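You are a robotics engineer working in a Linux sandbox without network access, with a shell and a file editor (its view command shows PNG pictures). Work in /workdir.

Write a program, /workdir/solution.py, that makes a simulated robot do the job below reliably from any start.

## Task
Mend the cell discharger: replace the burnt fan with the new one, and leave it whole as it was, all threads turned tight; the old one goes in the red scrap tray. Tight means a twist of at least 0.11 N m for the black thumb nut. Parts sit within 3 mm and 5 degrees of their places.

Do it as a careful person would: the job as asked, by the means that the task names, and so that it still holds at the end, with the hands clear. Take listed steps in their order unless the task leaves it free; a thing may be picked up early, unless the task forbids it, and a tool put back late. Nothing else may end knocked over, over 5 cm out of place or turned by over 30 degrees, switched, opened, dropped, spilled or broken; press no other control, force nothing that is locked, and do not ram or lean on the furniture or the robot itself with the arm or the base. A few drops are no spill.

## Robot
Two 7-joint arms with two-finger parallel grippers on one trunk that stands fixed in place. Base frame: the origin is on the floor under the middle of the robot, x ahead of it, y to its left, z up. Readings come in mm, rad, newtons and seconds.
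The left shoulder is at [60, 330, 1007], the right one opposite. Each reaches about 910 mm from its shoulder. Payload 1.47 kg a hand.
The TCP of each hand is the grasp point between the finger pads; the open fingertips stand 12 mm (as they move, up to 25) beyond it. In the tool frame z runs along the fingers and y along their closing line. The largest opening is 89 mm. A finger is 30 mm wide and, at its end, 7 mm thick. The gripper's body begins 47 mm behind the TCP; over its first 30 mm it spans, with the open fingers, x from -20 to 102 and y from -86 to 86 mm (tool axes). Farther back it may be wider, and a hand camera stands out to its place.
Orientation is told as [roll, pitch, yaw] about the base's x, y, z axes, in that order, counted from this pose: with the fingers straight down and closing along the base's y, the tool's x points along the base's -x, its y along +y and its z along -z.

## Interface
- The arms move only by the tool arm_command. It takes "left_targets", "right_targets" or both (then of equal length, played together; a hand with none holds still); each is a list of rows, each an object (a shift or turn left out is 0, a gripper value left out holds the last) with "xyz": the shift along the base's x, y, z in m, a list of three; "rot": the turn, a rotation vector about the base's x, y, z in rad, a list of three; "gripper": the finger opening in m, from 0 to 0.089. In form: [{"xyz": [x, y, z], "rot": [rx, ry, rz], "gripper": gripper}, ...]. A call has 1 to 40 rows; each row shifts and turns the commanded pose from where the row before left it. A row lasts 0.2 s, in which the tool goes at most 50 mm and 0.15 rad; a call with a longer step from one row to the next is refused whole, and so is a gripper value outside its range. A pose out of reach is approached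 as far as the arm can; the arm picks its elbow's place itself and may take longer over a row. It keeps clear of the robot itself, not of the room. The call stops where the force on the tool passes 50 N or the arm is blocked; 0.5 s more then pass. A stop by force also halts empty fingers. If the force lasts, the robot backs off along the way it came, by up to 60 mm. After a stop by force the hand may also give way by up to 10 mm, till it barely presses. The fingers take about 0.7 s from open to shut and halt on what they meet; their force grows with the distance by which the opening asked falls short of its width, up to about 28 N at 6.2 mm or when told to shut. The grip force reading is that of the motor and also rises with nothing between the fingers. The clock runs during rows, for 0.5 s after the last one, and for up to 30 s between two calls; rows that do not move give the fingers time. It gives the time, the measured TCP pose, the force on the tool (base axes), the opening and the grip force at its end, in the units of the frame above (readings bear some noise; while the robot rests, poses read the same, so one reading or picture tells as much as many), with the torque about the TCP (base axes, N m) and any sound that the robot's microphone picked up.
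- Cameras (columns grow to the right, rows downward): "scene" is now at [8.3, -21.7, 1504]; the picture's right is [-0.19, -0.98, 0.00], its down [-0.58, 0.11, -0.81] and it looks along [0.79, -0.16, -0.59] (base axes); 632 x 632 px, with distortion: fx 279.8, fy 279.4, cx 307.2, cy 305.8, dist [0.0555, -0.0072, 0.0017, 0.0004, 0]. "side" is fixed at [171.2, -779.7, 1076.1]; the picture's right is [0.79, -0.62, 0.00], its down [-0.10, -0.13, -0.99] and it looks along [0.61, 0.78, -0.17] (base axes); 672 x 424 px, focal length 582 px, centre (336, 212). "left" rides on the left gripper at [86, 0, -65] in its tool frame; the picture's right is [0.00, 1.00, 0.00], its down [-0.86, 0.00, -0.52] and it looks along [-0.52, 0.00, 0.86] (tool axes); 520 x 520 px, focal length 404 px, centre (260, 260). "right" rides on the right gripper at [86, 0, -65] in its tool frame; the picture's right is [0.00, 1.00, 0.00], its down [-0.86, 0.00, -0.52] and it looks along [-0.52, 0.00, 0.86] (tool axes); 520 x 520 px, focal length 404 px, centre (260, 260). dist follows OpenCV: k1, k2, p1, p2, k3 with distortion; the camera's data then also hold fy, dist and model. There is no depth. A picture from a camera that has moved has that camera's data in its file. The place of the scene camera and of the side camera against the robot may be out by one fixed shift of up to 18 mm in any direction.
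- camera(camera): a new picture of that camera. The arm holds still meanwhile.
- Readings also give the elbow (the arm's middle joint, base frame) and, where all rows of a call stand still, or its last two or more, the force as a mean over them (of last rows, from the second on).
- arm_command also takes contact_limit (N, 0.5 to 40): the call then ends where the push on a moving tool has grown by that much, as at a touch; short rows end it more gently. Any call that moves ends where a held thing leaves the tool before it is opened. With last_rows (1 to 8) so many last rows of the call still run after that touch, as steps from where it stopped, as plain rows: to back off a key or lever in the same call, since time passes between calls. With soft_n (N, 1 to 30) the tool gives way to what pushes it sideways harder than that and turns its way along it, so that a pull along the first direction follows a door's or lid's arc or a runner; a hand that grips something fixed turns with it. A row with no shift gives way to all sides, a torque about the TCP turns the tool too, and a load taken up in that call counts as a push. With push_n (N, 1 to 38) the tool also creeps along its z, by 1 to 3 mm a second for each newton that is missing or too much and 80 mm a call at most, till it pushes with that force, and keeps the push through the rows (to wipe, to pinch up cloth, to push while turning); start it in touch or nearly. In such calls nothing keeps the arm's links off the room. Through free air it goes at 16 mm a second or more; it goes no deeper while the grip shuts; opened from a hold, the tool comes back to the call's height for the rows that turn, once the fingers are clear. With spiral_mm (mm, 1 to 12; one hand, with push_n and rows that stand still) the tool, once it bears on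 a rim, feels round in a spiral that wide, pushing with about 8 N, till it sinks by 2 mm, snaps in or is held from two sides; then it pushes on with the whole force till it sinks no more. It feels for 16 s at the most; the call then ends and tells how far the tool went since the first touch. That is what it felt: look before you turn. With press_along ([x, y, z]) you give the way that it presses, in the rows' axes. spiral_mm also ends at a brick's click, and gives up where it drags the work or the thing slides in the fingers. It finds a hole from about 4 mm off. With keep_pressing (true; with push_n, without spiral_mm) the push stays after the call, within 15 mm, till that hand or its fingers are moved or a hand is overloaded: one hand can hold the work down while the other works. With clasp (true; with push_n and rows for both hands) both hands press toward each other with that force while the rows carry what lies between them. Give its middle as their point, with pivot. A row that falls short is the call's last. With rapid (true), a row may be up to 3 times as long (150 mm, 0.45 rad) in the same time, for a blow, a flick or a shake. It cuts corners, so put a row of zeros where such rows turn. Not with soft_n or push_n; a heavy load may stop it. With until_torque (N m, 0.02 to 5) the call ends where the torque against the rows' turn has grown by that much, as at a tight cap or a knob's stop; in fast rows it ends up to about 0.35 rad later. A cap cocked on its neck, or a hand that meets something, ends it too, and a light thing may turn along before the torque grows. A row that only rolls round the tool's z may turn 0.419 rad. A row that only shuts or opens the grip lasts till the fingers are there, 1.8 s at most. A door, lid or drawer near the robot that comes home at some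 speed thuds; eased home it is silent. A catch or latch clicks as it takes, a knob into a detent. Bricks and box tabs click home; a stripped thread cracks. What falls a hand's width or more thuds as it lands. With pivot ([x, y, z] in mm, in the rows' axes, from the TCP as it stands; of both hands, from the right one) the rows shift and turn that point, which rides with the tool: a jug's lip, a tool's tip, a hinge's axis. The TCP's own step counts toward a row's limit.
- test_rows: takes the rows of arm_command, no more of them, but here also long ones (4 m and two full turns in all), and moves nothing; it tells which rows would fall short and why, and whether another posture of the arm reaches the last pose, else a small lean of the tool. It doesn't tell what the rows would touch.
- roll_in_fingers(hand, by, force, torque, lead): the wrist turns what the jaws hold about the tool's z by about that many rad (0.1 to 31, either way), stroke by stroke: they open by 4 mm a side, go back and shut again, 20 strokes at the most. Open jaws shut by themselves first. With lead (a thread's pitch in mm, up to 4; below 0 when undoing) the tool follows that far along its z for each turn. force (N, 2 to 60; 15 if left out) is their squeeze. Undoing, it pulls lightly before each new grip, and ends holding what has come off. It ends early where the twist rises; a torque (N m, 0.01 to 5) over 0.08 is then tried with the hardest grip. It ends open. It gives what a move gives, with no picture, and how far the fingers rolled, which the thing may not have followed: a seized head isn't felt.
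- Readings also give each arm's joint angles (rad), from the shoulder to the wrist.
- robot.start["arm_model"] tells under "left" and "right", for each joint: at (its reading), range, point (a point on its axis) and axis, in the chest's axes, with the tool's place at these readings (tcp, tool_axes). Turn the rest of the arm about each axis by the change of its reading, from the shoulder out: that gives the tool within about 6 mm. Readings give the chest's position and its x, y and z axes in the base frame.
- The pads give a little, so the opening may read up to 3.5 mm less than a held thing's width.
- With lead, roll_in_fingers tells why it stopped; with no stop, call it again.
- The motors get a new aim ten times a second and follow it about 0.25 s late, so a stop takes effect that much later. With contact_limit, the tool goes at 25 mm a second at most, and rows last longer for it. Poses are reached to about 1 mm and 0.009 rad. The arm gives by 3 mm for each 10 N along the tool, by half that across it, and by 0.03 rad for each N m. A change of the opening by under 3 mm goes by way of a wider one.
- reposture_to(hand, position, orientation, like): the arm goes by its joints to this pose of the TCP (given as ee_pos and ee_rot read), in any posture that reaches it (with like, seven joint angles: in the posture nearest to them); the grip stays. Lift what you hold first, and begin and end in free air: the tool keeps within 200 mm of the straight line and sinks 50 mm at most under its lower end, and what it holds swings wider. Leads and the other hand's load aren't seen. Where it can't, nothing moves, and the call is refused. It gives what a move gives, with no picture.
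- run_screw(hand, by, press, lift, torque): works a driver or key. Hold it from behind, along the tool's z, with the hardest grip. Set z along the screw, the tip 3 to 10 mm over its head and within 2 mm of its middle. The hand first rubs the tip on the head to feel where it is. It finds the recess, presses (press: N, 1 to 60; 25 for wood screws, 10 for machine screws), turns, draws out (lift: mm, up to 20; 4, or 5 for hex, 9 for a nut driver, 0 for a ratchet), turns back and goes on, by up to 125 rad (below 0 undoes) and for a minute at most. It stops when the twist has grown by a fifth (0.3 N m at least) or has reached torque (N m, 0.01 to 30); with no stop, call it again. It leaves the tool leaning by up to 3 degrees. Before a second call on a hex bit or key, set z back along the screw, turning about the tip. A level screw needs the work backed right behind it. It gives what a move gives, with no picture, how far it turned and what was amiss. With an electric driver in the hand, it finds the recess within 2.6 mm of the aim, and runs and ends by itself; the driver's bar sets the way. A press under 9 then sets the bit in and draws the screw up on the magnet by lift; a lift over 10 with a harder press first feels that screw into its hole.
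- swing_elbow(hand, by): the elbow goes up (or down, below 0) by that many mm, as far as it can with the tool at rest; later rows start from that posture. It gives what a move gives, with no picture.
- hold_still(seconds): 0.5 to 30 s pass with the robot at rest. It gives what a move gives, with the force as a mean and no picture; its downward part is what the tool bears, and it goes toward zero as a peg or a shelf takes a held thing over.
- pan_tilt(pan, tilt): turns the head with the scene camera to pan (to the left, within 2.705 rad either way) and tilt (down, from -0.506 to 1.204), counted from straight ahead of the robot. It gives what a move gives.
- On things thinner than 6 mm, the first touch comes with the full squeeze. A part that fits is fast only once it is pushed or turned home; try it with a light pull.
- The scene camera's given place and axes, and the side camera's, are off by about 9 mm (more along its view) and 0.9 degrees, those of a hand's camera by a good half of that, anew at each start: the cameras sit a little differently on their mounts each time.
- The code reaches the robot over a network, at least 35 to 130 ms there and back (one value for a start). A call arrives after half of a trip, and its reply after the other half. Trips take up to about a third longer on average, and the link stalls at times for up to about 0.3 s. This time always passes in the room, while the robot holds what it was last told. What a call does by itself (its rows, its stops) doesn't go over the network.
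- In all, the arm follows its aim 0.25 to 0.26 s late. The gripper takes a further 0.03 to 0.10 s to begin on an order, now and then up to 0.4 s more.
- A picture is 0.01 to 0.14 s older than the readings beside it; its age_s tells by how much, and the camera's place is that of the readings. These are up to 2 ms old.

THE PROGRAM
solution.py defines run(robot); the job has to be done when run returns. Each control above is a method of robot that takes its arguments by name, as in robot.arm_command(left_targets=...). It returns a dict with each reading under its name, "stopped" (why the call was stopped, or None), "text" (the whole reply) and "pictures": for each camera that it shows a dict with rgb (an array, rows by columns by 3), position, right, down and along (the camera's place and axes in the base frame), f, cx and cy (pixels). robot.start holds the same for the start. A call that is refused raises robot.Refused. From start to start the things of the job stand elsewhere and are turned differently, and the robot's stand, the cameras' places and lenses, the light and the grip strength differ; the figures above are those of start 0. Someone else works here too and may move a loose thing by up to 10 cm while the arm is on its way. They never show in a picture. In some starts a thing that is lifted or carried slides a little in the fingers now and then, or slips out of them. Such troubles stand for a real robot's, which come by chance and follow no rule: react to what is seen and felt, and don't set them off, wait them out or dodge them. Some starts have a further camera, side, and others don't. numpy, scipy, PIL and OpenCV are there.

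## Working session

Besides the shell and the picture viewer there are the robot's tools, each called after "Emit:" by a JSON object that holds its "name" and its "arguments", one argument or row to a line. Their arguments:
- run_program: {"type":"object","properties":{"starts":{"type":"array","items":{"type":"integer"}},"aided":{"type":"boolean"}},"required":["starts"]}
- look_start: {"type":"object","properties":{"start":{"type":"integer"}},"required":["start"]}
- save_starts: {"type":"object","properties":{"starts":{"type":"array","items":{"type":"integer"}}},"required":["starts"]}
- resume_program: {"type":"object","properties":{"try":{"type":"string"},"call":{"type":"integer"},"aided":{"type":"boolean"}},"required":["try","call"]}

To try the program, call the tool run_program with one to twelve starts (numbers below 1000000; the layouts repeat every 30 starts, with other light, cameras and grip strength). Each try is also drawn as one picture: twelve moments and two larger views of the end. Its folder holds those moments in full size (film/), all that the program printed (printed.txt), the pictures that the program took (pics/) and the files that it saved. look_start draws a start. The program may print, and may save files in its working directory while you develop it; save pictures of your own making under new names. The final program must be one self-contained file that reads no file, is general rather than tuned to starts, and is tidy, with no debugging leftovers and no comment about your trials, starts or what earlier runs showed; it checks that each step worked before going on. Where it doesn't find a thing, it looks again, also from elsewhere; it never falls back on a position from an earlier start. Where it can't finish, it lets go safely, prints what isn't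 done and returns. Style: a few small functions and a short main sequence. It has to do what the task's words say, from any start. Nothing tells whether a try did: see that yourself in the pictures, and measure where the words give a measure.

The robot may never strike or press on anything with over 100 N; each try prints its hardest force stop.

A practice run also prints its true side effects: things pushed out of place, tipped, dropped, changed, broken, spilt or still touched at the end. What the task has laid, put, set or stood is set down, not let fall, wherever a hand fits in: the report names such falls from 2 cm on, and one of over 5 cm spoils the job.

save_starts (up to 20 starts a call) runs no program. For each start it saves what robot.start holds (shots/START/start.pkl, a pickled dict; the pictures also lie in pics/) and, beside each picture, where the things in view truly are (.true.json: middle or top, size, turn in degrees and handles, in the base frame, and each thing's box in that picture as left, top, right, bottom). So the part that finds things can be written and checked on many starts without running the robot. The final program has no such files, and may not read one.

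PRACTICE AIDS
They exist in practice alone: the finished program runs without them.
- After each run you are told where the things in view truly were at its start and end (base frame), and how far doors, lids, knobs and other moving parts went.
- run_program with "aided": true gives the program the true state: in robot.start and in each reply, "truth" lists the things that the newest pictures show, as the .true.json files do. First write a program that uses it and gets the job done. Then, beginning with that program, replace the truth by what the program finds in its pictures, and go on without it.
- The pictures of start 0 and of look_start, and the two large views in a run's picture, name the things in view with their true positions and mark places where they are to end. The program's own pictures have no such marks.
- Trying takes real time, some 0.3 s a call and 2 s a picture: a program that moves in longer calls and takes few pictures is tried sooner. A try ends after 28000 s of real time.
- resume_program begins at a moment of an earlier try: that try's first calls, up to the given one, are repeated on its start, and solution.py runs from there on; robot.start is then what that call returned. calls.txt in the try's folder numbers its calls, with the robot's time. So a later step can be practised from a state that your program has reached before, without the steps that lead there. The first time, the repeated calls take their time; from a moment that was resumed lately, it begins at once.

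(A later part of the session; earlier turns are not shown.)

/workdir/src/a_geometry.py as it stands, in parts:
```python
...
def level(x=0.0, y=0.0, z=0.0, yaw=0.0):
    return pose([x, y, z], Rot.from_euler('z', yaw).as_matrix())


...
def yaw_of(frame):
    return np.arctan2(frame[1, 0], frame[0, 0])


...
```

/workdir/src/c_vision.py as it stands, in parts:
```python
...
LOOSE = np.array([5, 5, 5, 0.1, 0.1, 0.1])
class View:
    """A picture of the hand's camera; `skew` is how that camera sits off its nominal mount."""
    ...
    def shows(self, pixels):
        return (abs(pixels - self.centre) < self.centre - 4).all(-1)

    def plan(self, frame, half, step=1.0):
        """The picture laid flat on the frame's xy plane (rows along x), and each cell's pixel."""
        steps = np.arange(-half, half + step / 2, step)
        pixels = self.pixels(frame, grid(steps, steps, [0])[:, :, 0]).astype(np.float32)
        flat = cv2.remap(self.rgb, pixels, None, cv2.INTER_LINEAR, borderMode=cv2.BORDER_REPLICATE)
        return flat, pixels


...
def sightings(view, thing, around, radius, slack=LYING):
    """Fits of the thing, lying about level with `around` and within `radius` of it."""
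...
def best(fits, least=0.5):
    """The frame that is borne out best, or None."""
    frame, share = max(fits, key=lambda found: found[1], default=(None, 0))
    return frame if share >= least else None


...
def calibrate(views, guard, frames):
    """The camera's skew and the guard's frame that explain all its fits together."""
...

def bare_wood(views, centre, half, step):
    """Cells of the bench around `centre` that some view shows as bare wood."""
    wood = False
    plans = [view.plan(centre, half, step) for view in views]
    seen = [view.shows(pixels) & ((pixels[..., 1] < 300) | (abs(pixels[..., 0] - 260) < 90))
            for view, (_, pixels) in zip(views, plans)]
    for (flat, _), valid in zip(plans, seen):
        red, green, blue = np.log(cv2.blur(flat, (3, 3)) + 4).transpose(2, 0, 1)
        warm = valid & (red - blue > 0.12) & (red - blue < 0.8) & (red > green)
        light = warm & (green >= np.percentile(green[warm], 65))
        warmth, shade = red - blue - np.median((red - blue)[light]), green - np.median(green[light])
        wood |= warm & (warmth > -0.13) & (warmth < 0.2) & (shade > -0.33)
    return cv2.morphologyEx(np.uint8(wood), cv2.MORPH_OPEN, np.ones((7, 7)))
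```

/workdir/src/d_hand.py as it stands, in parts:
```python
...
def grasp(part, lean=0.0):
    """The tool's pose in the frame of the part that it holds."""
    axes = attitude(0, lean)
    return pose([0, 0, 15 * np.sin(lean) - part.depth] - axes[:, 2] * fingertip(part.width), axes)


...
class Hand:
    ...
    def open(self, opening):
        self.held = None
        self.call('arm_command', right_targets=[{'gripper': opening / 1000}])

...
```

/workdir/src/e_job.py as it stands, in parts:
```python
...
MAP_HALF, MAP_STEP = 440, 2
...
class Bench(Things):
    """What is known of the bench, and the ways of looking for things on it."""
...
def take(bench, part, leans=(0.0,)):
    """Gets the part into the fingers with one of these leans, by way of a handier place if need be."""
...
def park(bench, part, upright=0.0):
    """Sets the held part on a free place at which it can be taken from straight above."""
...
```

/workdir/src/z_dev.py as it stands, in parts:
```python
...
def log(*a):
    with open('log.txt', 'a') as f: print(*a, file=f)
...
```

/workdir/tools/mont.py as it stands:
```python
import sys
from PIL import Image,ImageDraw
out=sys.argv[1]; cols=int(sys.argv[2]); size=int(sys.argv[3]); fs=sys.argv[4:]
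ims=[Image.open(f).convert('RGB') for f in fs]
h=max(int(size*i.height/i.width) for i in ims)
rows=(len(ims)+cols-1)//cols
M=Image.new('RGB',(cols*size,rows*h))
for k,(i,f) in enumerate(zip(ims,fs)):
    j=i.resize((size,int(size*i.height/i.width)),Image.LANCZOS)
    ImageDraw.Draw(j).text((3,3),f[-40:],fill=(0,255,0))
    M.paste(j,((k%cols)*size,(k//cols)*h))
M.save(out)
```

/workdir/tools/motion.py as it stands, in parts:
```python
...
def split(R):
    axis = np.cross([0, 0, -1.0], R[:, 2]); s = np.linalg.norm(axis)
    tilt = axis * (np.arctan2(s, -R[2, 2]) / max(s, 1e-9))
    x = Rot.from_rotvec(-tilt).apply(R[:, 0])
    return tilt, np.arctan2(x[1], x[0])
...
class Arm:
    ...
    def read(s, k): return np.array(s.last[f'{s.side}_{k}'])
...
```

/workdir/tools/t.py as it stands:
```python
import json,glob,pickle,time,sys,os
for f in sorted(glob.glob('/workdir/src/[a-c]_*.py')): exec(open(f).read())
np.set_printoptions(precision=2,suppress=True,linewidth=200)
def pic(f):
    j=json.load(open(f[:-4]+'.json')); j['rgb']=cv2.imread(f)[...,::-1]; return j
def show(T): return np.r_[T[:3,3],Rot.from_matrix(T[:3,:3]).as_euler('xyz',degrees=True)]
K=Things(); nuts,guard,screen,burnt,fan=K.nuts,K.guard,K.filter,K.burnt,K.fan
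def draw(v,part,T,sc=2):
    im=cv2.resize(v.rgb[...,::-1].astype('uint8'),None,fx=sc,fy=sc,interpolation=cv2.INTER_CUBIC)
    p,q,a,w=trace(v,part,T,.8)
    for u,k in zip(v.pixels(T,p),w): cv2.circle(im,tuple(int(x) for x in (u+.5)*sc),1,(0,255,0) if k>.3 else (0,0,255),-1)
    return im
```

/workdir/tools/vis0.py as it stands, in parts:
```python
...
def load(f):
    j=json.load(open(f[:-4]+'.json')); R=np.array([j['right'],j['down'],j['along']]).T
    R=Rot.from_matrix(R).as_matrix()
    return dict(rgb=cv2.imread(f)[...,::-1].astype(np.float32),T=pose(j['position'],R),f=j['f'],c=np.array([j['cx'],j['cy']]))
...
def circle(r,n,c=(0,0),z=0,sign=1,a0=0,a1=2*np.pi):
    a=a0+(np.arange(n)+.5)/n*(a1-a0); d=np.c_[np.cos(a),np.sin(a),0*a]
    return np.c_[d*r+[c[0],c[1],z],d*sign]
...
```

Emit:
{"name": "run_program", "arguments": {
  "starts": [0,2,3,5,10,14,18,20,24,27,28,29]
}}

```text
start 0: the program ran to its end; ended at 40 s after 23 calls; force stops 0; side effects: none; picture: runs/013_start0/film.png
truly, at the start (base frame, mm): cell discharger middle [678.0, -58.0, 798.0], turned -95.0 degrees; new fan middle [793.0, -269.0, 750.0], turned 75.0 degrees; dust filter middle [676.0, -83.0, 836.0], turned -95.0 degrees; fan guard middle [676.0, -83.0, 844.0], turned -95.0 degrees; black thumb nut middle [658.0, -61.0, 855.0], turned -95.0 degrees; black thumb nut middle [694.0, -104.0, 855.0], turned -95.0 degrees; burnt fan middle [676.0, -83.0, 822.0], turned -95.0 degrees; scrap top [703.0, 132.0, 744.0], turned -68.0 degrees; red scrap tray middle [703.0, 132.0, 754.0], turned -68.0 degrees
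truly, at the end (base frame, mm): cell discharger middle [678.0, -58.0, 798.0], turned -95.0 degrees; new fan middle [793.0, -269.0, 750.0], turned 75.0 degrees; dust filter middle [676.0, -83.0, 836.0], turned -95.0 degrees; fan guard middle [676.0, -83.0, 844.0], turned -95.0 degrees; black thumb nut middle [658.0, -61.0, 855.0], turned -95.0 degrees; black thumb nut middle [694.0, -104.0, 855.0], turned -95.0 degrees; burnt fan middle [676.0, -83.0, 822.0], turned -95.0 degrees; scrap top [703.0, 132.0, 744.0], turned -68.0 degrees; red scrap tray middle [703.0, 132.0, 754.0], turned -68.0 degrees; new carbon filter middle [931.0, 14.0, 745.0], turned 20.0 degrees; discharger leaflet middle [949.0, -267.0, 873.0], turned -90.0 degrees

start 2: the program ran to its end; ended at 40 s after 23 calls; force stops 0; side effects: none; picture: runs/013_start2/film.png
truly, at the start (base frame, mm): cell discharger middle [654.0, -237.0, 798.0], turned -78.0 degrees; new fan middle [781.0, -230.0, 750.0], turned -105.0 degrees; dust filter middle [659.0, -262.0, 836.0], turned -78.0 degrees; fan guard middle [659.0, -262.0, 844.0], turned -78.0 degrees; black thumb nut middle [636.0, -246.0, 855.0], turned -78.0 degrees; black thumb nut middle [683.0, -277.0, 855.0], turned -78.0 degrees; burnt fan middle [659.0, -262.0, 822.0], turned -78.0 degrees; scrap top [673.0, 1.0, 744.0], turned -96.0 degrees; red scrap tray middle [673.0, 1.0, 754.0], turned -96.0 degrees; yellow banana plug middle [254.0, -663.0, 746.0], turned -90.0 degrees; black banana plug middle [254.0, -703.0, 746.0], turned -90.0 degrees
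truly, at the end (base frame, mm): cell discharger middle [654.0, -237.0, 798.0], turned -78.0 degrees; new fan middle [781.0, -230.0, 750.0], turned -105.0 degrees; dust filter middle [659.0, -262.0, 836.0], turned -78.0 degrees; fan guard middle [659.0, -262.0, 844.0], turned -78.0 degrees; black thumb nut middle [636.0, -246.0, 855.0], turned -78.0 degrees; black thumb nut middle [683.0, -277.0, 855.0], turned -78.0 degrees; burnt fan middle [659.0, -262.0, 822.0], turned -78.0 degrees; scrap top [673.0, 1.0, 744.0], turned -96.0 degrees; red scrap tray middle [673.0, 1.0, 754.0], turned -96.0 degrees; discharger leaflet middle [949.0, -367.0, 873.0], turned -90.0 degrees; new carbon filter middle [931.0, -86.0, 745.0], turned 20.0 degrees

start 3: the program ran to its end; ended at 39 s after 23 calls; force stops 0; side effects: none; picture: runs/013_start3/film.png
truly, at the start (base frame, mm): cell discharger middle [691.0, -112.0, 798.0], turned -94.0 degrees; new fan middle [575.0, -117.0, 750.0], turned 26.0 degrees; dust filter middle [689.0, -136.0, 836.0], turned -94.0 degrees; fan guard middle [689.0, -136.0, 844.0], turned -94.0 degrees; black thumb nut middle [670.0, -115.0, 855.0], turned -94.0 degrees; black thumb nut middle [707.0, -158.0, 855.0], turned -94.0 degrees; burnt fan middle [689.0, -136.0, 822.0], turned -94.0 degrees; scrap top [685.0, 101.0, 744.0], turned -84.0 degrees; red scrap tray middle [685.0, 101.0, 754.0], turned -84.0 degrees
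truly, at the end (base frame, mm): cell discharger middle [691.0, -112.0, 798.0], turned -94.0 degrees; new fan middle [575.0, -117.0, 750.0], turned 26.0 degrees; dust filter middle [689.0, -136.0, 836.0], turned -94.0 degrees; fan guard middle [689.0, -136.0, 844.0], turned -94.0 degrees; black thumb nut middle [670.0, -115.0, 855.0], turned -94.0 degrees; black thumb nut middle [707.0, -158.0, 855.0], turned -94.0 degrees; burnt fan middle [689.0, -136.0, 822.0], turned -94.0 degrees; scrap top [685.0, 101.0, 744.0], turned -84.0 degrees; new carbon filter middle [881.0, -36.0, 745.0], turned 20.0 degrees; red scrap tray middle [685.0, 101.0, 754.0], turned -84.0 degrees; discharger leaflet middle [901.0, -319.0, 873.0], turned -90.0 degrees

start 5: the program ran to its end; ended at 40 s after 23 calls; force stops 0; side effects: none; picture: runs/013_start5/film.png
truly, at the start (base frame, mm): cell discharger middle [703.0, -254.0, 798.0], turned -76.0 degrees; new fan middle [730.0, -414.0, 750.0], turned 20.0 degrees; dust filter middle [709.0, -278.0, 836.0], turned -76.0 degrees; fan guard middle [709.0, -278.0, 844.0], turned -76.0 degrees; black thumb nut middle [685.0, -264.0, 855.0], turned -76.0 degrees; black thumb nut middle [733.0, -293.0, 855.0], turned -76.0 degrees; burnt fan middle [709.0, -278.0, 822.0], turned -76.0 degrees; scrap top [707.0, -32.0, 744.0], turned -65.0 degrees; red scrap tray middle [707.0, -32.0, 754.0], turned -65.0 degrees
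truly, at the end (base frame, mm): cell discharger middle [703.0, -254.0, 798.0], turned -76.0 degrees; new fan middle [730.0, -414.0, 750.0], turned 20.0 degrees; dust filter middle [709.0, -278.0, 836.0], turned -76.0 degrees; fan guard middle [709.0, -278.0, 844.0], turned -76.0 degrees; black thumb nut middle [685.0, -264.0, 855.0], turned -76.0 degrees; black thumb nut middle [733.0, -293.0, 855.0], turned -76.0 degrees; burnt fan middle [709.0, -278.0, 822.0], turned -76.0 degrees; scrap top [707.0, -32.0, 744.0], turned -65.0 degrees; discharger leaflet middle [949.0, -417.0, 873.0], turned -90.0 degrees; red scrap tray middle [707.0, -32.0, 754.0], turned -65.0 degrees; new carbon filter middle [931.0, -136.0, 745.0], turned 20.0 degrees

start 10: the program ran to its end; ended at 41 s after 23 calls; force stops 0; side effects: none; picture: runs/013_start10/film.png
truly, at the start (base frame, mm): cell discharger middle [676.0, -41.0, 798.0], turned -113.0 degrees; new fan middle [694.0, -268.0, 750.0], turned -171.0 degrees; dust filter middle [667.0, -64.0, 836.0], turned -113.0 degrees; fan guard middle [667.0, -64.0, 844.0], turned -113.0 degrees; black thumb nut middle [656.0, -37.0, 855.0], turned -113.0 degrees; black thumb nut middle [677.0, -90.0, 855.0], turned -113.0 degrees; burnt fan middle [667.0, -64.0, 822.0], turned -113.0 degrees; scrap top [722.0, 169.0, 744.0], turned -93.0 degrees; red scrap tray middle [722.0, 169.0, 754.0], turned -93.0 degrees
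truly, at the end (base frame, mm): cell discharger middle [676.0, -41.0, 798.0], turned -113.0 degrees; new fan middle [694.0, -268.0, 750.0], turned -171.0 degrees; dust filter middle [667.0, -64.0, 836.0], turned -113.0 degrees; fan guard middle [667.0, -64.0, 844.0], turned -113.0 degrees; black thumb nut middle [656.0, -37.0, 855.0], turned -113.0 degrees; black thumb nut middle [677.0, -90.0, 855.0], turned -113.0 degrees; burnt fan middle [667.0, -64.0, 822.0], turned -113.0 degrees; scrap top [722.0, 169.0, 744.0], turned -93.0 degrees; red scrap tray middle [722.0, 169.0, 754.0], turned -93.0 degrees; new carbon filter middle [931.0, 14.0, 745.0], turned 20.0 degrees; discharger leaflet middle [949.0, -267.0, 873.0], turned -90.0 degrees

start 14: the program ran to its end; ended at 41 s after 23 calls; force stops 0; side effects: none; picture: runs/013_start14/film.png
truly, at the start (base frame, mm): cell discharger middle [662.0, -81.0, 798.0], turned -82.0 degrees; new fan middle [778.0, -64.0, 750.0], turned 98.0 degrees; dust filter middle [666.0, -106.0, 836.0], turned -82.0 degrees; fan guard middle [666.0, -106.0, 844.0], turned -82.0 degrees; black thumb nut middle [643.0, -89.0, 855.0], turned -82.0 degrees; black thumb nut middle [688.0, -123.0, 855.0], turned -82.0 degrees; burnt fan middle [666.0, -106.0, 822.0], turned -82.0 degrees; scrap top [725.0, 101.0, 744.0], turned -74.0 degrees; yellow banana plug middle [254.0, -563.0, 746.0], turned -90.0 degrees; red scrap tray middle [725.0, 101.0, 754.0], turned -74.0 degrees
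truly, at the end (base frame, mm): cell discharger middle [662.0, -81.0, 798.0], turned -82.0 degrees; new fan middle [778.0, -64.0, 750.0], turned 98.0 degrees; dust filter middle [666.0, -106.0, 836.0], turned -82.0 degrees; fan guard middle [666.0, -106.0, 844.0], turned -82.0 degrees; black thumb nut middle [643.0, -89.0, 855.0], turned -82.0 degrees; black thumb nut middle [688.0, -123.0, 855.0], turned -82.0 degrees; burnt fan middle [666.0, -106.0, 822.0], turned -82.0 degrees; scrap top [725.0, 101.0, 744.0], turned -74.0 degrees; red scrap tray middle [725.0, 101.0, 754.0], turned -74.0 degrees; new carbon filter middle [931.0, 14.0, 745.0], turned 20.0 degrees; discharger leaflet middle [947.0, -269.0, 873.0], turned -90.0 degrees

start 18: the program ran to its end; ended at 39 s after 23 calls; force stops 0; side effects: none; picture: runs/013_start18/film.png
truly, at the start (base frame, mm): cell discharger middle [664.0, -239.0, 798.0], turned -101.0 degrees; new fan middle [641.0, -430.0, 750.0], turned 151.0 degrees; dust filter middle [660.0, -264.0, 836.0], turned -101.0 degrees; fan guard middle [660.0, -264.0, 844.0], turned -101.0 degrees; black thumb nut middle [644.0, -241.0, 855.0], turned -101.0 degrees; black thumb nut middle [675.0, -288.0, 855.0], turned -101.0 degrees; burnt fan middle [660.0, -264.0, 822.0], turned -101.0 degrees; scrap top [628.0, -34.0, 744.0], turned -96.0 degrees; red scrap tray middle [628.0, -34.0, 754.0], turned -96.0 degrees; microfibre cloth middle [761.0, 271.0, 743.0]
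truly, at the end (base frame, mm): cell discharger middle [664.0, -239.0, 798.0], turned -101.0 degrees; new fan middle [641.0, -430.0, 750.0], turned 151.0 degrees; dust filter middle [660.0, -264.0, 836.0], turned -101.0 degrees; fan guard middle [660.0, -264.0, 844.0], turned -101.0 degrees; black thumb nut middle [644.0, -241.0, 855.0], turned -101.0 degrees; black thumb nut middle [675.0, -288.0, 855.0], turned -101.0 degrees; burnt fan middle [660.0, -264.0, 822.0], turned -101.0 degrees; scrap top [628.0, -34.0, 744.0], turned -96.0 degrees; red scrap tray middle [628.0, -34.0, 754.0], turned -96.0 degrees; discharger leaflet middle [899.0, -417.0, 873.0], turned -90.0 degrees; new carbon filter middle [881.0, -136.0, 745.0], turned 20.0 degrees

start 20: the program ran to its end; ended at 41 s after 23 calls; force stops 0; side effects: none; picture: runs/013_start20/film.png
truly, at the start (base frame, mm): cell discharger middle [681.0, -77.0, 798.0], turned -59.0 degrees; new fan middle [768.0, -264.0, 750.0], turned 88.0 degrees; dust filter middle [694.0, -98.0, 836.0], turned -59.0 degrees; fan guard middle [694.0, -98.0, 844.0], turned -59.0 degrees; black thumb nut middle [666.0, -92.0, 855.0], turned -59.0 degrees; black thumb nut middle [721.0, -105.0, 855.0], turned -59.0 degrees; burnt fan middle [694.0, -98.0, 822.0], turned -59.0 degrees; scrap top [719.0, 139.0, 744.0], turned -125.0 degrees; red scrap tray middle [719.0, 139.0, 754.0], turned -125.0 degrees
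truly, at the end (base frame, mm): cell discharger middle [681.0, -77.0, 798.0], turned -59.0 degrees; new fan middle [768.0, -264.0, 750.0], turned 88.0 degrees; dust filter middle [694.0, -98.0, 836.0], turned -59.0 degrees; fan guard middle [694.0, -98.0, 844.0], turned -59.0 degrees; black thumb nut middle [666.0, -92.0, 855.0], turned -59.0 degrees; black thumb nut middle [721.0, -105.0, 855.0], turned -59.0 degrees; burnt fan middle [694.0, -98.0, 822.0], turned -59.0 degrees; scrap top [719.0, 139.0, 744.0], turned -125.0 degrees; red scrap tray middle [719.0, 139.0, 754.0], turned -125.0 degrees; new carbon filter middle [931.0, 14.0, 745.0], turned 20.0 degrees; discharger leaflet middle [949.0, -267.0, 873.0], turned -90.0 degrees

start 24: the program ran to its end; ended at 41 s after 23 calls; force stops 0; side effects: none; picture: runs/013_start24/film.png
truly, at the start (base frame, mm): cell discharger middle [722.0, -121.0, 798.0], turned -95.0 degrees; new fan middle [764.0, -264.0, 750.0], turned 43.0 degrees; dust filter middle [719.0, -146.0, 836.0], turned -95.0 degrees; fan guard middle [719.0, -146.0, 844.0], turned -95.0 degrees; black thumb nut middle [701.0, -124.0, 855.0], turned -95.0 degrees; black thumb nut middle [737.0, -168.0, 855.0], turned -95.0 degrees; burnt fan middle [719.0, -146.0, 822.0], turned -95.0 degrees; scrap top [724.0, 125.0, 744.0], turned -82.0 degrees
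truly, at the end (base frame, mm): cell discharger middle [722.0, -121.0, 798.0], turned -95.0 degrees; new fan middle [764.0, -264.0, 750.0], turned 43.0 degrees; dust filter middle [719.0, -146.0, 836.0], turned -95.0 degrees; fan guard middle [719.0, -146.0, 844.0], turned -95.0 degrees; black thumb nut middle [701.0, -124.0, 855.0], turned -95.0 degrees; black thumb nut middle [737.0, -168.0, 855.0], turned -95.0 degrees; burnt fan middle [719.0, -146.0, 822.0], turned -95.0 degrees; scrap top [724.0, 125.0, 744.0], turned -82.0 degrees; new carbon filter middle [931.0, -36.0, 745.0], turned 20.0 degrees; discharger leaflet middle [949.0, -317.0, 873.0], turned -90.0 degrees; red scrap tray middle [724.0, 125.0, 754.0], turned -82.0 degrees

start 27: the program ran to its end; ended at 38 s after 23 calls; force stops 0; side effects: none; picture: runs/013_start27/film.png
truly, at the start (base frame, mm): cell discharger middle [686.0, -109.0, 798.0], turned -72.0 degrees; new fan middle [551.0, -173.0, 750.0], turned -60.0 degrees; dust filter middle [694.0, -133.0, 836.0], turned -72.0 degrees; fan guard middle [694.0, -133.0, 844.0], turned -72.0 degrees; black thumb nut middle [669.0, -120.0, 855.0], turned -72.0 degrees; black thumb nut middle [719.0, -145.0, 855.0], turned -72.0 degrees; burnt fan middle [694.0, -133.0, 822.0], turned -72.0 degrees; scrap top [690.0, 142.0, 744.0], turned -101.0 degrees
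truly, at the end (base frame, mm): cell discharger middle [686.0, -109.0, 798.0], turned -72.0 degrees; new fan middle [551.0, -173.0, 750.0], turned -60.0 degrees; dust filter middle [694.0, -133.0, 836.0], turned -72.0 degrees; fan guard middle [694.0, -133.0, 844.0], turned -72.0 degrees; black thumb nut middle [669.0, -120.0, 855.0], turned -72.0 degrees; black thumb nut middle [719.0, -145.0, 855.0], turned -72.0 degrees; burnt fan middle [694.0, -133.0, 822.0], turned -72.0 degrees; scrap top [690.0, 142.0, 744.0], turned -101.0 degrees; discharger leaflet middle [899.0, -267.0, 873.0], turned -90.0 degrees; new carbon filter middle [881.0, 14.0, 745.0], turned 20.0 degrees; red scrap tray middle [690.0, 142.0, 754.0], turned -101.0 degrees

start 28: the program ran to its end; ended at 40 s after 23 calls; force stops 0; side effects: none; picture: runs/013_start28/film.png
truly, at the start (base frame, mm): cell discharger middle [739.0, -208.0, 798.0], turned -100.0 degrees; new fan middle [688.0, -384.0, 750.0], turned -56.0 degrees; dust filter middle [735.0, -233.0, 836.0], turned -100.0 degrees; fan guard middle [735.0, -233.0, 844.0], turned -100.0 degrees; black thumb nut middle [719.0, -210.0, 855.0], turned -100.0 degrees; black thumb nut middle [751.0, -256.0, 855.0], turned -100.0 degrees; burnt fan middle [735.0, -233.0, 822.0], turned -100.0 degrees; scrap top [782.0, 12.0, 744.0], turned -81.0 degrees
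truly, at the end (base frame, mm): cell discharger middle [739.0, -208.0, 798.0], turned -100.0 degrees; new fan middle [688.0, -384.0, 750.0], turned -56.0 degrees; dust filter middle [735.0, -233.0, 836.0], turned -100.0 degrees; fan guard middle [735.0, -233.0, 844.0], turned -100.0 degrees; black thumb nut middle [719.0, -210.0, 855.0], turned -100.0 degrees; black thumb nut middle [751.0, -256.0, 855.0], turned -100.0 degrees; burnt fan middle [735.0, -233.0, 822.0], turned -100.0 degrees; scrap top [782.0, 12.0, 744.0], turned -81.0 degrees; red scrap tray middle [782.0, 12.0, 754.0], turned -81.0 degrees; new carbon filter middle [981.0, -136.0, 745.0], turned 20.0 degrees; discharger leaflet middle [999.0, -417.0, 873.0], turned -90.0 degrees

start 29: the program ran to its end; ended at 40 s after 23 calls; force stops 0; side effects: none; picture: runs/013_start29/film.png
truly, at the start (base frame, mm): cell discharger middle [712.0, -178.0, 798.0], turned -92.0 degrees; new fan middle [718.0, -466.0, 750.0], turned 21.0 degrees; dust filter middle [711.0, -203.0, 836.0], turned -92.0 degrees; fan guard middle [711.0, -203.0, 844.0], turned -92.0 degrees; black thumb nut middle [692.0, -182.0, 855.0], turned -92.0 degrees; black thumb nut middle [730.0, -223.0, 855.0], turned -92.0 degrees; burnt fan middle [711.0, -203.0, 822.0], turned -92.0 degrees; scrap top [725.0, 13.0, 744.0], turned -78.0 degrees
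truly, at the end (base frame, mm): cell discharger middle [712.0, -178.0, 798.0], turned -92.0 degrees; new fan middle [718.0, -466.0, 750.0], turned 21.0 degrees; dust filter middle [711.0, -203.0, 836.0], turned -92.0 degrees; fan guard middle [711.0, -203.0, 844.0], turned -92.0 degrees; black thumb nut middle [692.0, -182.0, 855.0], turned -92.0 degrees; black thumb nut middle [730.0, -223.0, 855.0], turned -92.0 degrees; burnt fan middle [711.0, -203.0, 822.0], turned -92.0 degrees; scrap top [725.0, 13.0, 744.0], turned -78.0 degrees; red scrap tray middle [725.0, 13.0, 754.0], turned -78.0 degrees; new carbon filter middle [931.0, -136.0, 745.0], turned 20.0 degrees; discharger leaflet middle [949.0, -417.0, 873.0], turned -90.0 degrees
```

```bash
cd /workdir && cat > tools/plan.py <<'EOF'
import sys,glob,pickle,json; sys.path.insert(0,'/workdir')
for f in sorted(glob.glob('/workdir/src/[a-e]_*.py')): exec(open(f).read())
np.set_printoptions(precision=1,suppress=True,linewidth=200)
def show(T): return np.r_[T[:3,3],Rot.from_matrix(T[:3,:3]).as_euler('xyz',degrees=True)]
class R: start={}
ims=[]
for d in sorted(glob.glob(f'runs/{sys.argv[1]}_start*'),key=lambda s:int(s.split('start')[1])):
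    s=pickle.load(open(d+'/state.pkl','rb')); b=Bench(R); b.device,b.room,b.slope,b.floor=s['device'],s['room'],s['slope'],s['floor']; b.fan.frame,b.tray.frame=s['fan'],s['tray']
    for p in b.parts[:-1]: p.frame=b.device@p.seat
    im=cv2.cvtColor(np.uint8(np.clip(b.room*2+60*(b.room>0),0,200)),cv2.COLOR_GRAY2BGR)
    px=lambda p:tuple(int(v) for v in ((p[:2]-b.floor[:2,3]+MAP_HALF)/MAP_STEP)[::-1])
    def set_down(b,part,place):
        part.frame=place; cv2.circle(im,px(place[:3,3]),int(part.width*.3),(0,255,255) if part is not b.fan else (255,0,255),2)
    def lift(b,part,lean=0): b.hand.hold=inv(grasp(part,lean)); out.append('%s lean%.2f head%d'%(part.name[:3],lean,np.degrees(yaw_of(part.frame))))
    b.find=lambda p:None; out=[]
    for p in b.slope[b.slope[:,2]<b.floor[2,3]+1]: cv2.circle(im,px(p),1,(0,0,255),-1)
    try:
        for p in b.parts[:4]: b.hand.hold=inv(grasp(p)); park(b,p)
        b.burnt.frame=b.tray.frame
        b.fan.frame=b.fan.frame@level(yaw=np.pi/2*(len(ims)%4))
        for p in (b.fan,b.filter,b.guard,*b.nuts): take(b,p); p.frame=b.device@p.seat
    except Trouble as t: out.append(str(t))
    print(d[5:],'dev',show(b.device)[[0,1,2,5]],'lab',(show(s['label'])[[0,1,5]]*10).round()/10,'fan',show(s['fan'])[[0,1,5]],'tray',show(s['tray'])[[0,1,5]],[o for o in out if 'new' in o or 'lean0.00' not in o])
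    ims.append(im[::-1,::-1][40:380,60:420])
cv2.imwrite('v/a.png',np.vstack([np.hstack(ims[k:k+4]) for k in range(0,len(ims),4)]))
EOF
python tools/plan.py 013; grep -h TROUBLE runs/013*/log.txt; grep -h "FIT" runs/013_start2/log.txt | cut -c1-150; for d in runs/013*; do grep FIT $d/log.txt | grep -o ' s[0-9.]* ' | tr -d '\n'; echo; done
```

```text
013_start0 dev [676.5 -82.2 847.8  -5.1] lab [-0.3 75.1  0. ] fan [ 792.5 -268.6 -105. ] tray [703.2 134.5 112.3] ['new lean0.30 head-14', 'new lean0.00 head29']
013_start2 dev [ 659.4 -261.   848.    10.3] lab [-0.6 74.7  0. ] fan [ 776.8 -230.  -106.4] tray [669.9   2.2  82.6] ['new lean0.30 head-16', 'new lean0.00 head79']
013_start3 dev [ 688.1 -136.3  848.1   -5. ] lab [ 0.4 74.8 -0. ] fan [ 575.9 -115.2  -64.6] tray [686.2 102.1  95.1] ['new lean0.55 head25', 'new lean0.00 head50', 'new lean0.00 head-4']
013_start5 dev [ 709.6 -278.1  848.2   15.1] lab [-0.2 75.4 -0.1] fan [ 730.  -414.5  -69.3] tray [707.9 -34.6 116.1] ['new lean0.00 head-159']
013_start10 dev [666.3 -63.5 847.7 -23.8] lab [ 0.3 74.9 -0.1] fan [ 691.7 -266.8  -81.6] tray [724.4 170.8  86.5] ['new lean0.00 head-81']
013_start14 dev [ 665.8 -105.4  848.1    6.6] lab [-0.4 74.8  0.1] fan [775.1 -64.  -83. ] tray [725.8 102.1 105.3] ['new lean0.30 head7', 'new lean0.00 head75']
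013_start18 dev [ 659.1 -263.9  848.   -10.6] lab [-0.2 75.2 -0. ] fan [ 640.8 -431.  -118.6] tray [627.2 -36.4  84.4] ['new lean0.00 head61']
013_start20 dev [694.2 -99.2 848.1  31.3] lab [ 0.2 75.3 -0.1] fan [ 768.6 -264.2  -91.9] tray [721.1 139.8  55.3] ['new lean0.00 head-91', 'new lean0.00 head31']
013_start24 dev [ 718.8 -145.8  847.9   -5. ] lab [ 0.4 75.1 -0.1] fan [ 765.7 -264.6 -136.6] tray [726.5 125.6  98.5] ['new lean0.00 head-46', 'new lean0.00 head-39']
013_start27 dev [ 693.5 -132.4  847.9   19. ] lab [ 0.  75.5  0. ] fan [ 550.8 -175.1  -59.9] tray [689.4 143.7  79.5] ['new lean0.00 head30']
013_start28 dev [ 735.6 -232.2  847.9  -10.2] lab [ 0.  75.  -0.1] fan [ 688.1 -385.1  -55.7] tray [783.3  13.4  99.4] ['new lean0.00 head124']
013_start29 dev [ 711.  -202.1  847.8   -4.7] lab [-0.1 74.4 -0.2] fan [ 712.8 -464.1  -70.9] tray [722.   12.2  99.5] ['new lean0.00 head-160']
   FIT w>survey [ 660.64 -252.5   855.59   -0.09   -1.07   11.34] s0.83 [0.76, 0.12]
   FIT w>survey [ 658.75 -253.09  856.31   -0.63   -0.95   11.7 ] s0.80 []
   FIT w>survey [ 652.02 -256.4   854.57    0.3    -0.16   11.56] s0.81 []
   FIT w>survey [ 657.11 -250.9   852.74    0.43   -0.66   11.71] s0.79 []
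   FIT w>survey [ 663.35 -255.99  857.48    0.06   -0.6    12.01] s0.72 []
   FIT w>survey [ 668.24 -259.73  855.63   -0.63   -0.19   11.54] s0.75 []
   FIT w>survey [ 662.19 -252.02  854.29    0.3    -0.11   11.55] s0.76 []
   FIT w>survey [ 659.39 -261.04  847.97    0.      0.     10.31] s0.72 []
   FIT w>survey [ 645.47 -187.64  786.97    0.      0.     10.32] s0.91 []
   FIT w>survey [ 776.78 -230.04  759.97    0.      0.   -106.41] s1.00 [1.0, 0.36]
   FIT w>survey [669.91   2.24 767.97   0.     0.    82.65] s0.95 [0.9]
 s0.81  s0.80  s0.83  s0.82  s0.78  s0.78  s0.78  s0.76  s1.00  s1.00  s0.96 
 s0.81  s0.76  s0.79  s0.79  s0.72  s0.75  s0.75  s0.72  s1.00  s1.00  s0.97 
 s0.83  s0.79  s0.83  s0.81  s0.76  s0.78  s0.78  s0.75  s1.00  s1.00  s0.96 
 s0.82  s0.83  s0.82  s0.81  s0.78  s0.79  s0.79  s0.79  s1.00  s0.99  s0.97 
 s0.83  s0.80  s0.81  s0.79  s0.72  s0.75  s0.76  s0.72  s0.91  s1.00  s0.95 
 s0.84  s0.83  s0.84  s0.83  s0.77  s0.79  s0.79  s0.78  s1.00  s1.00  s0.96 
 s0.85  s0.81  s0.84  s0.83  s0.78  s0.79  s0.80  s0.79  s1.00  s1.00  s0.96 
 s0.85  s0.82  s0.83  s0.82  s0.78  s0.78  s0.81  s0.79  s1.00  s0.86  s0.94 
 s0.80  s0.69  s0.81  s0.79  s0.76  s0.77  s0.76  s0.77  s1.00  s0.92  s0.98 
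 s0.78  s0.75  s0.80  s0.78  s0.73  s0.76  s0.75  s0.70  s1.00  s1.00  s0.93 
 s0.84  s0.83  s0.80  s0.80  s0.76  s0.79  s0.79  s0.76  s1.00  s0.86  s0.96 
 s0.80  s0.71  s0.81  s0.80  s0.72  s0.74  s0.75  s0.73  s1.00  s1.00  s0.96 
```

View /workdir/v/a.png

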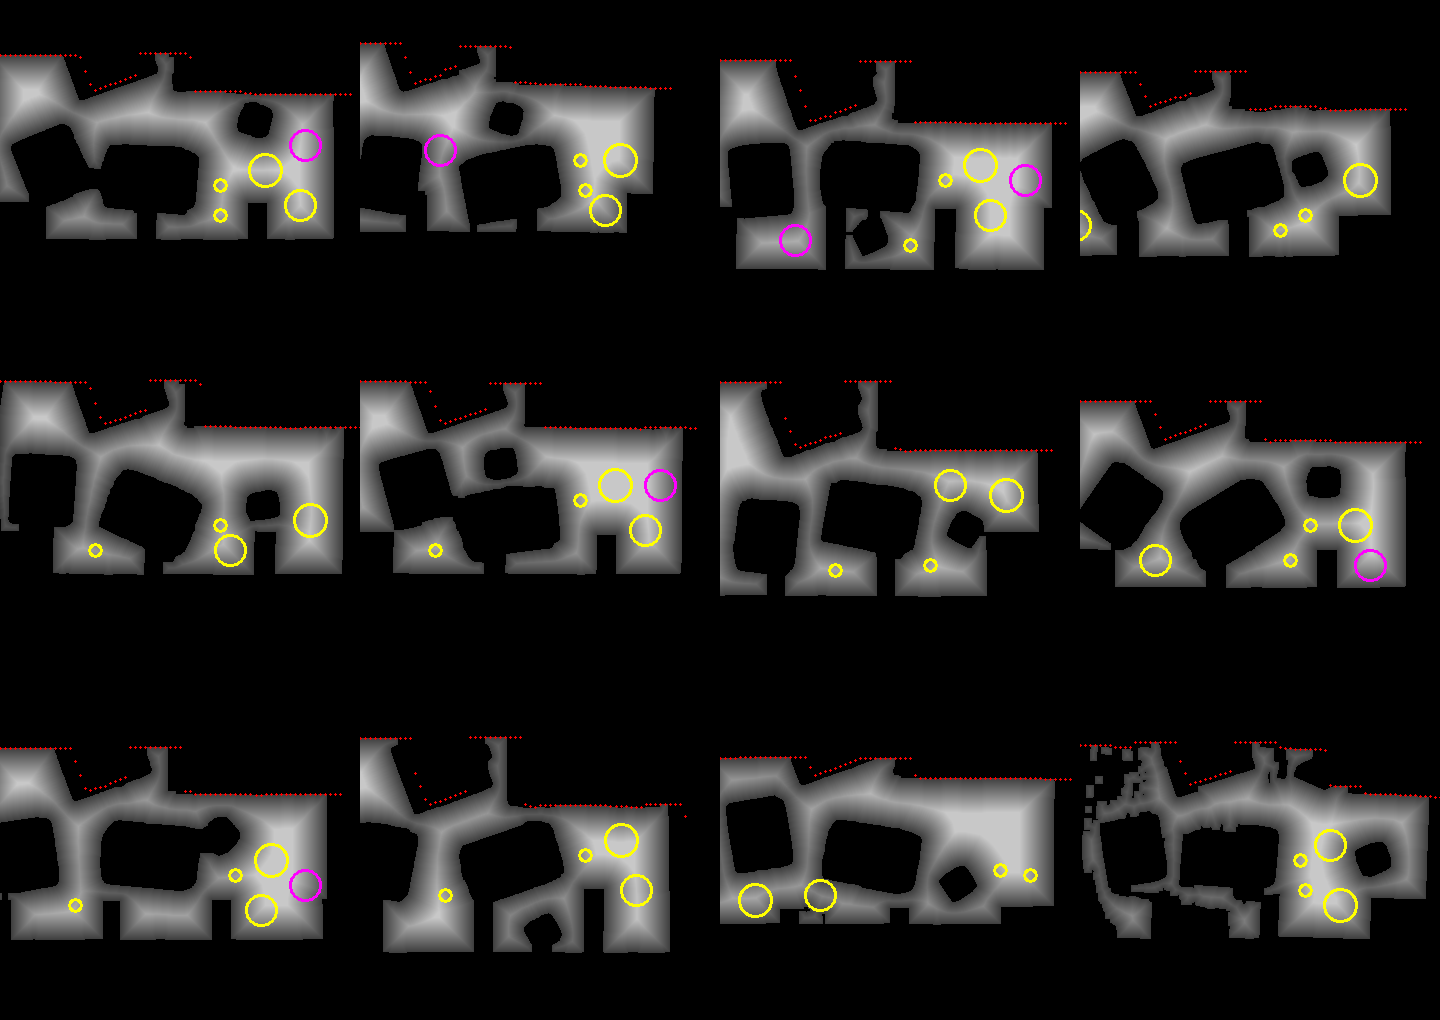

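```bash
cd /workdir && python tools/mont.py v/a.png 4 400 $(ls runs/013_start29/pics/*_right.png | sed -n '2,4p;11p'); cat > tools/t5.py <<'EOF'
exec(open('tools/t.py').read())
tr={0:-5,2:12,3:-4,5:14,10:-23,14:8,18:-11,20:31,24:-5,27:18,28:-10,29:-2}
for s in tr:
    d=f'runs/013_start{s}'; st=pickle.load(open(d+'/state.pkl','rb'))
    vs=[View(pic(f),np.eye(4)) for f in sorted(glob.glob(d+'/pics/*_right.png'))[1:]]
    fr=[best(sightings(v,guard,st['device'],25,LOOSE),.4) for v in vs]
    k=[i for i in range(len(vs)) if fr[i] is not None][::-1]
    X,D=calibrate([vs[i] for i in k],guard,[fr[i] for i in k])
    print(s,len(k),tr[s],show(D)[[0,1,2,5]],'skew',show(X),'old',show(st['skew']),[int(v.rgb.mean()) for v in vs[:3]+vs[-1:]])
EOF
python tools/t5.py
```

```text
0 9 -5 [676.44 -82.13 847.77  -4.81] skew [ 4.38  0.78  2.87 -0.3   0.42  0.61] old [ 4.85  0.35  3.03 -0.47  0.26  0.81] [118, 131, 101, 103]
2 7 12 [ 659.45 -260.99  847.95   11.52] skew [ 7.61 -0.23  8.   -0.27  0.18  0.02] old [ 8.76 -1.31  8.3  -0.75 -0.19  1.22] [125, 127, 114, 95]
3 8 -4 [ 688.23 -136.32  848.13   -4.95] skew [-4.44  7.1  10.64 -0.18  0.03  0.39] old [-4.47  7.72 10.5   0.06  0.04  0.56] [107, 116, 113, 102]
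5 8 14 [ 709.45 -277.98  848.2    14.09] skew [ 1.82 -1.81  7.14 -0.42  0.06  0.19] old [ 0.92 -2.55  7.15 -0.68  0.37 -0.52] [140, 126, 130, 108]
10 9 -23 [666.36 -63.78 847.9  -22.83] skew [ 0.46 -6.66  0.77 -0.23  0.34  0.36] old [ 1.55 -6.62  0.77 -0.2   0.01  1.3 ] [101, 99, 94, 88]
14 9 8 [ 665.88 -105.57  848.15    7.89] skew [ 6.17  2.57  1.08  0.45  0.04 -0.36] old [ 6.98  2.3   1.2   0.31 -0.24  0.62] [111, 113, 100, 100]
18 9 -11 [ 658.99 -263.87  847.89  -11.05] skew [ 0.74 -0.28 -2.41 -0.12  0.01  0.13] old [ 0.13 -0.62 -2.34 -0.25  0.2  -0.29] [110, 105, 119, 95]
20 9 31 [694.38 -99.35 848.15  31.28] skew [-2.49  2.57  5.34 -0.08  0.29  0.11] old [-2.4   2.78  5.42  0.    0.25  0.06] [133, 122, 116, 101]
24 8 -5 [ 718.92 -145.69  847.97   -5.97] skew [-4.51  0.31 -1.64  0.13  0.1   0.65] old [-5.56  1.16 -1.78  0.43  0.44 -0.12] [141, 127, 131, 119]
27 9 18 [ 693.5  -132.3   847.93   18.4 ] skew [3.22 0.71 1.02 0.35 0.48 0.61] old [2.64 0.69 1.07 0.35 0.68 0.06] [130, 134, 120, 111]
28 9 -10 [ 735.35 -232.35  847.77  -10.4 ] skew [-0.24 -1.72  0.94 -0.02 -0.1  -0.46] old [-0.78 -1.89  0.8  -0.1   0.09 -0.46] [152, 130, 132, 120]
29 9 -2 [ 711.13 -202.38  848.03   -2.47] skew [-2.54 -3.2  -0.38  0.24 -0.13  0.09] old [-0.1  -4.5  -0.17 -0.22 -0.86  2.3 ] [163, 149, 138, 142]
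```

View /workdir/v/a.png

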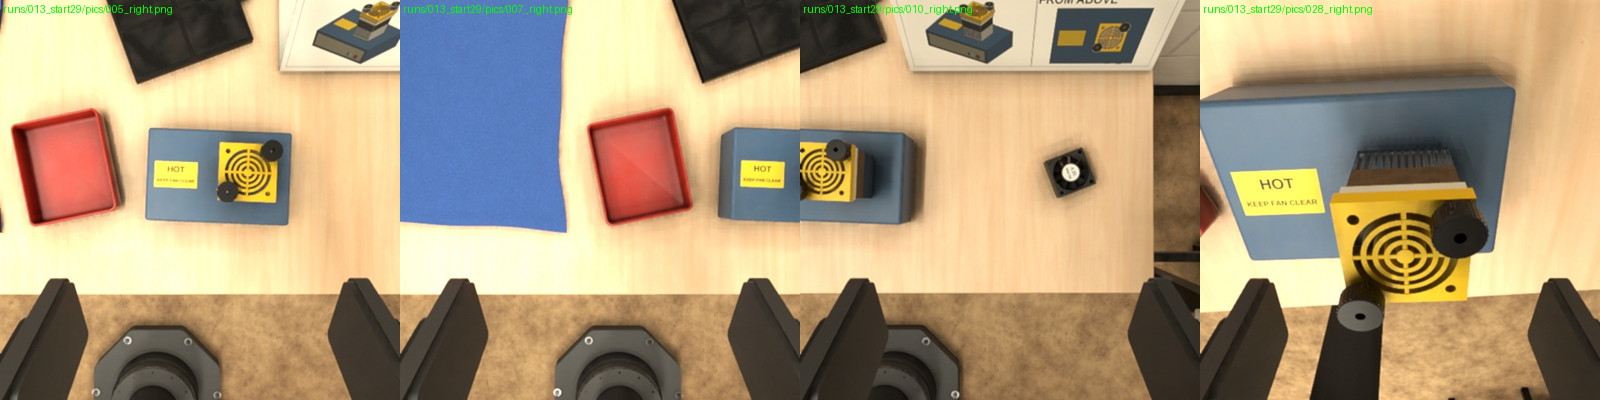

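```bash
cd /workdir && python - <<'EOF'
import sys; sys.path.insert(0,'tools'); from sub import sub
s=open('src/c_vision.py').read()
s=s[:s.index("def bare_wood")]+'''def bare_wood(views, centre, half, step):
    """Cells of the bench around `centre` that some view shows as light, warm and smooth."""
    wood = False
    for view in views:
        flat, pixels = view.plan(centre, half, step)
        red, green, blue = np.log(cv2.blur(flat, (3, 3)) + 4).transpose(2, 0, 1)
        warmth, grain = red - blue, cv2.blur(abs(green - cv2.medianBlur(green, 5)), (5, 5))
        warm = view.shows(pixels) & (warmth > 0.1) & (warmth < 0.8) & (red > green - 0.03)
        light = warm & (green >= np.percentile(green[warm], 65))
        warmth, shade = warmth - np.median(warmth[light]), green - np.median(green[light])
        wood |= warm & (warmth > -0.14) & (warmth < 0.2) & (shade > -0.33)
    return cv2.morphologyEx(np.uint8(wood), cv2.MORPH_OPEN, np.ones((7, 7)))


'''
open('src/c_vision.py','w').write(s)
EOF
cat > tools/t6.py <<'EOF'
exec(open('tools/t.py').read())
for s in (0,2,3,5,10,14,18,20,24,27,28,29):
    d=f'runs/013_start{s}'; st=pickle.load(open(d+'/state.pkl','rb'))
    v=[View(pic(f),st['skew']) for f in sorted(glob.glob(d+'/pics/*_right.png'))[1:4]][2]
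    flat,px=v.plan(st['floor'],440,2)
    red, green, blue = np.log(cv2.blur(flat, (3, 3)) + 4).transpose(2, 0, 1)
    grain=cv2.blur(abs(green - cv2.blur(green,(9,9))), (7, 7))
    W=st['room']>12; W&=v.shows(px)
    Fl=v.shows(px)&(px[...,1]>440)&(px[...,0]>190)&(px[...,0]<370)&(red-blue>.25)
    q=lambda a,m:np.percentile(a[m],[5,50,95])
    print(s,'wood',q(red-blue,W),q(green,W),q(grain*100,W),'floor',q(red-blue,Fl),q(green,Fl),q(grain*100,Fl))
EOF
python tools/t6.py
```

```text
0 wood [0.36 0.39 0.42] [5.08 5.17 5.21] [0.3  0.67 2.24] floor [0.53 0.55 0.57] [4.33 4.55 4.66] [1.57 2.42 9.07]
2 wood [0.44 0.48 0.51] [5.1 5.2 5.3] [0.31 0.65 1.79] floor [0.62 0.64 0.65] [4.37 4.63 4.75] [1.35 2.15 8.3 ]
3 wood [0.29 0.43 0.46] [3.72 5.15 5.2 ] [ 0.31  0.65 10.43] floor [0.56 0.59 0.61] [4.37 4.68 4.78] [ 1.42  2.31 11.44]
5 wood [0.33 0.39 0.43] [5.17 5.28 5.37] [0.31 0.68 4.96] floor [0.52 0.54 0.55] [4.42 4.67 4.79] [1.28 2.08 9.27]
10 wood [0.37 0.4  0.43] [4.97 5.05 5.09] [0.32 0.66 1.5 ] floor [0.53 0.56 0.57] [4.23 4.41 4.53] [ 1.47  2.35 10.25]
14 wood [0.41 0.44 0.47] [5.06 5.13 5.16] [0.31 0.63 1.63] floor [0.58 0.6  0.62] [4.22 4.43 4.58] [1.51 2.45 8.97]
18 wood [0.13 0.36 0.39] [3.88 5.18 5.27] [ 0.37  0.78 13.55] floor [0.49 0.51 0.53] [4.4  4.7  4.81] [1.39 2.2  7.71]
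20 wood [0.38 0.41 0.44] [5.21 5.29 5.35] [0.31 0.68 2.27] floor [0.55 0.57 0.58] [4.38 4.6  4.71] [1.46 2.33 9.26]
24 wood [0.25 0.31 0.34] [5.22 5.34 5.43] [0.3  0.67 1.87] floor [0.44 0.46 0.48] [4.61 4.85 4.95] [1.43 2.33 9.07]
27 wood [0.2  0.22 0.25] [5.22 5.32 5.35] [0.32 0.67 1.43] floor [0.35 0.37 0.38] [4.54 4.69 4.8 ] [1.5  2.45 8.86]
28 wood [0.26 0.3  0.33] [5.21 5.29 5.38] [0.31 0.64 1.43] floor [0.42 0.44 0.45] [4.53 4.71 4.82] [1.36 2.1  7.33]
29 wood [0.41 0.47 0.51] [5.22 5.34 5.41] [0.31 0.67 2.09] floor [0.62 0.65 0.67] [4.47 4.83 4.94] [ 1.33  2.15 10.73]
```

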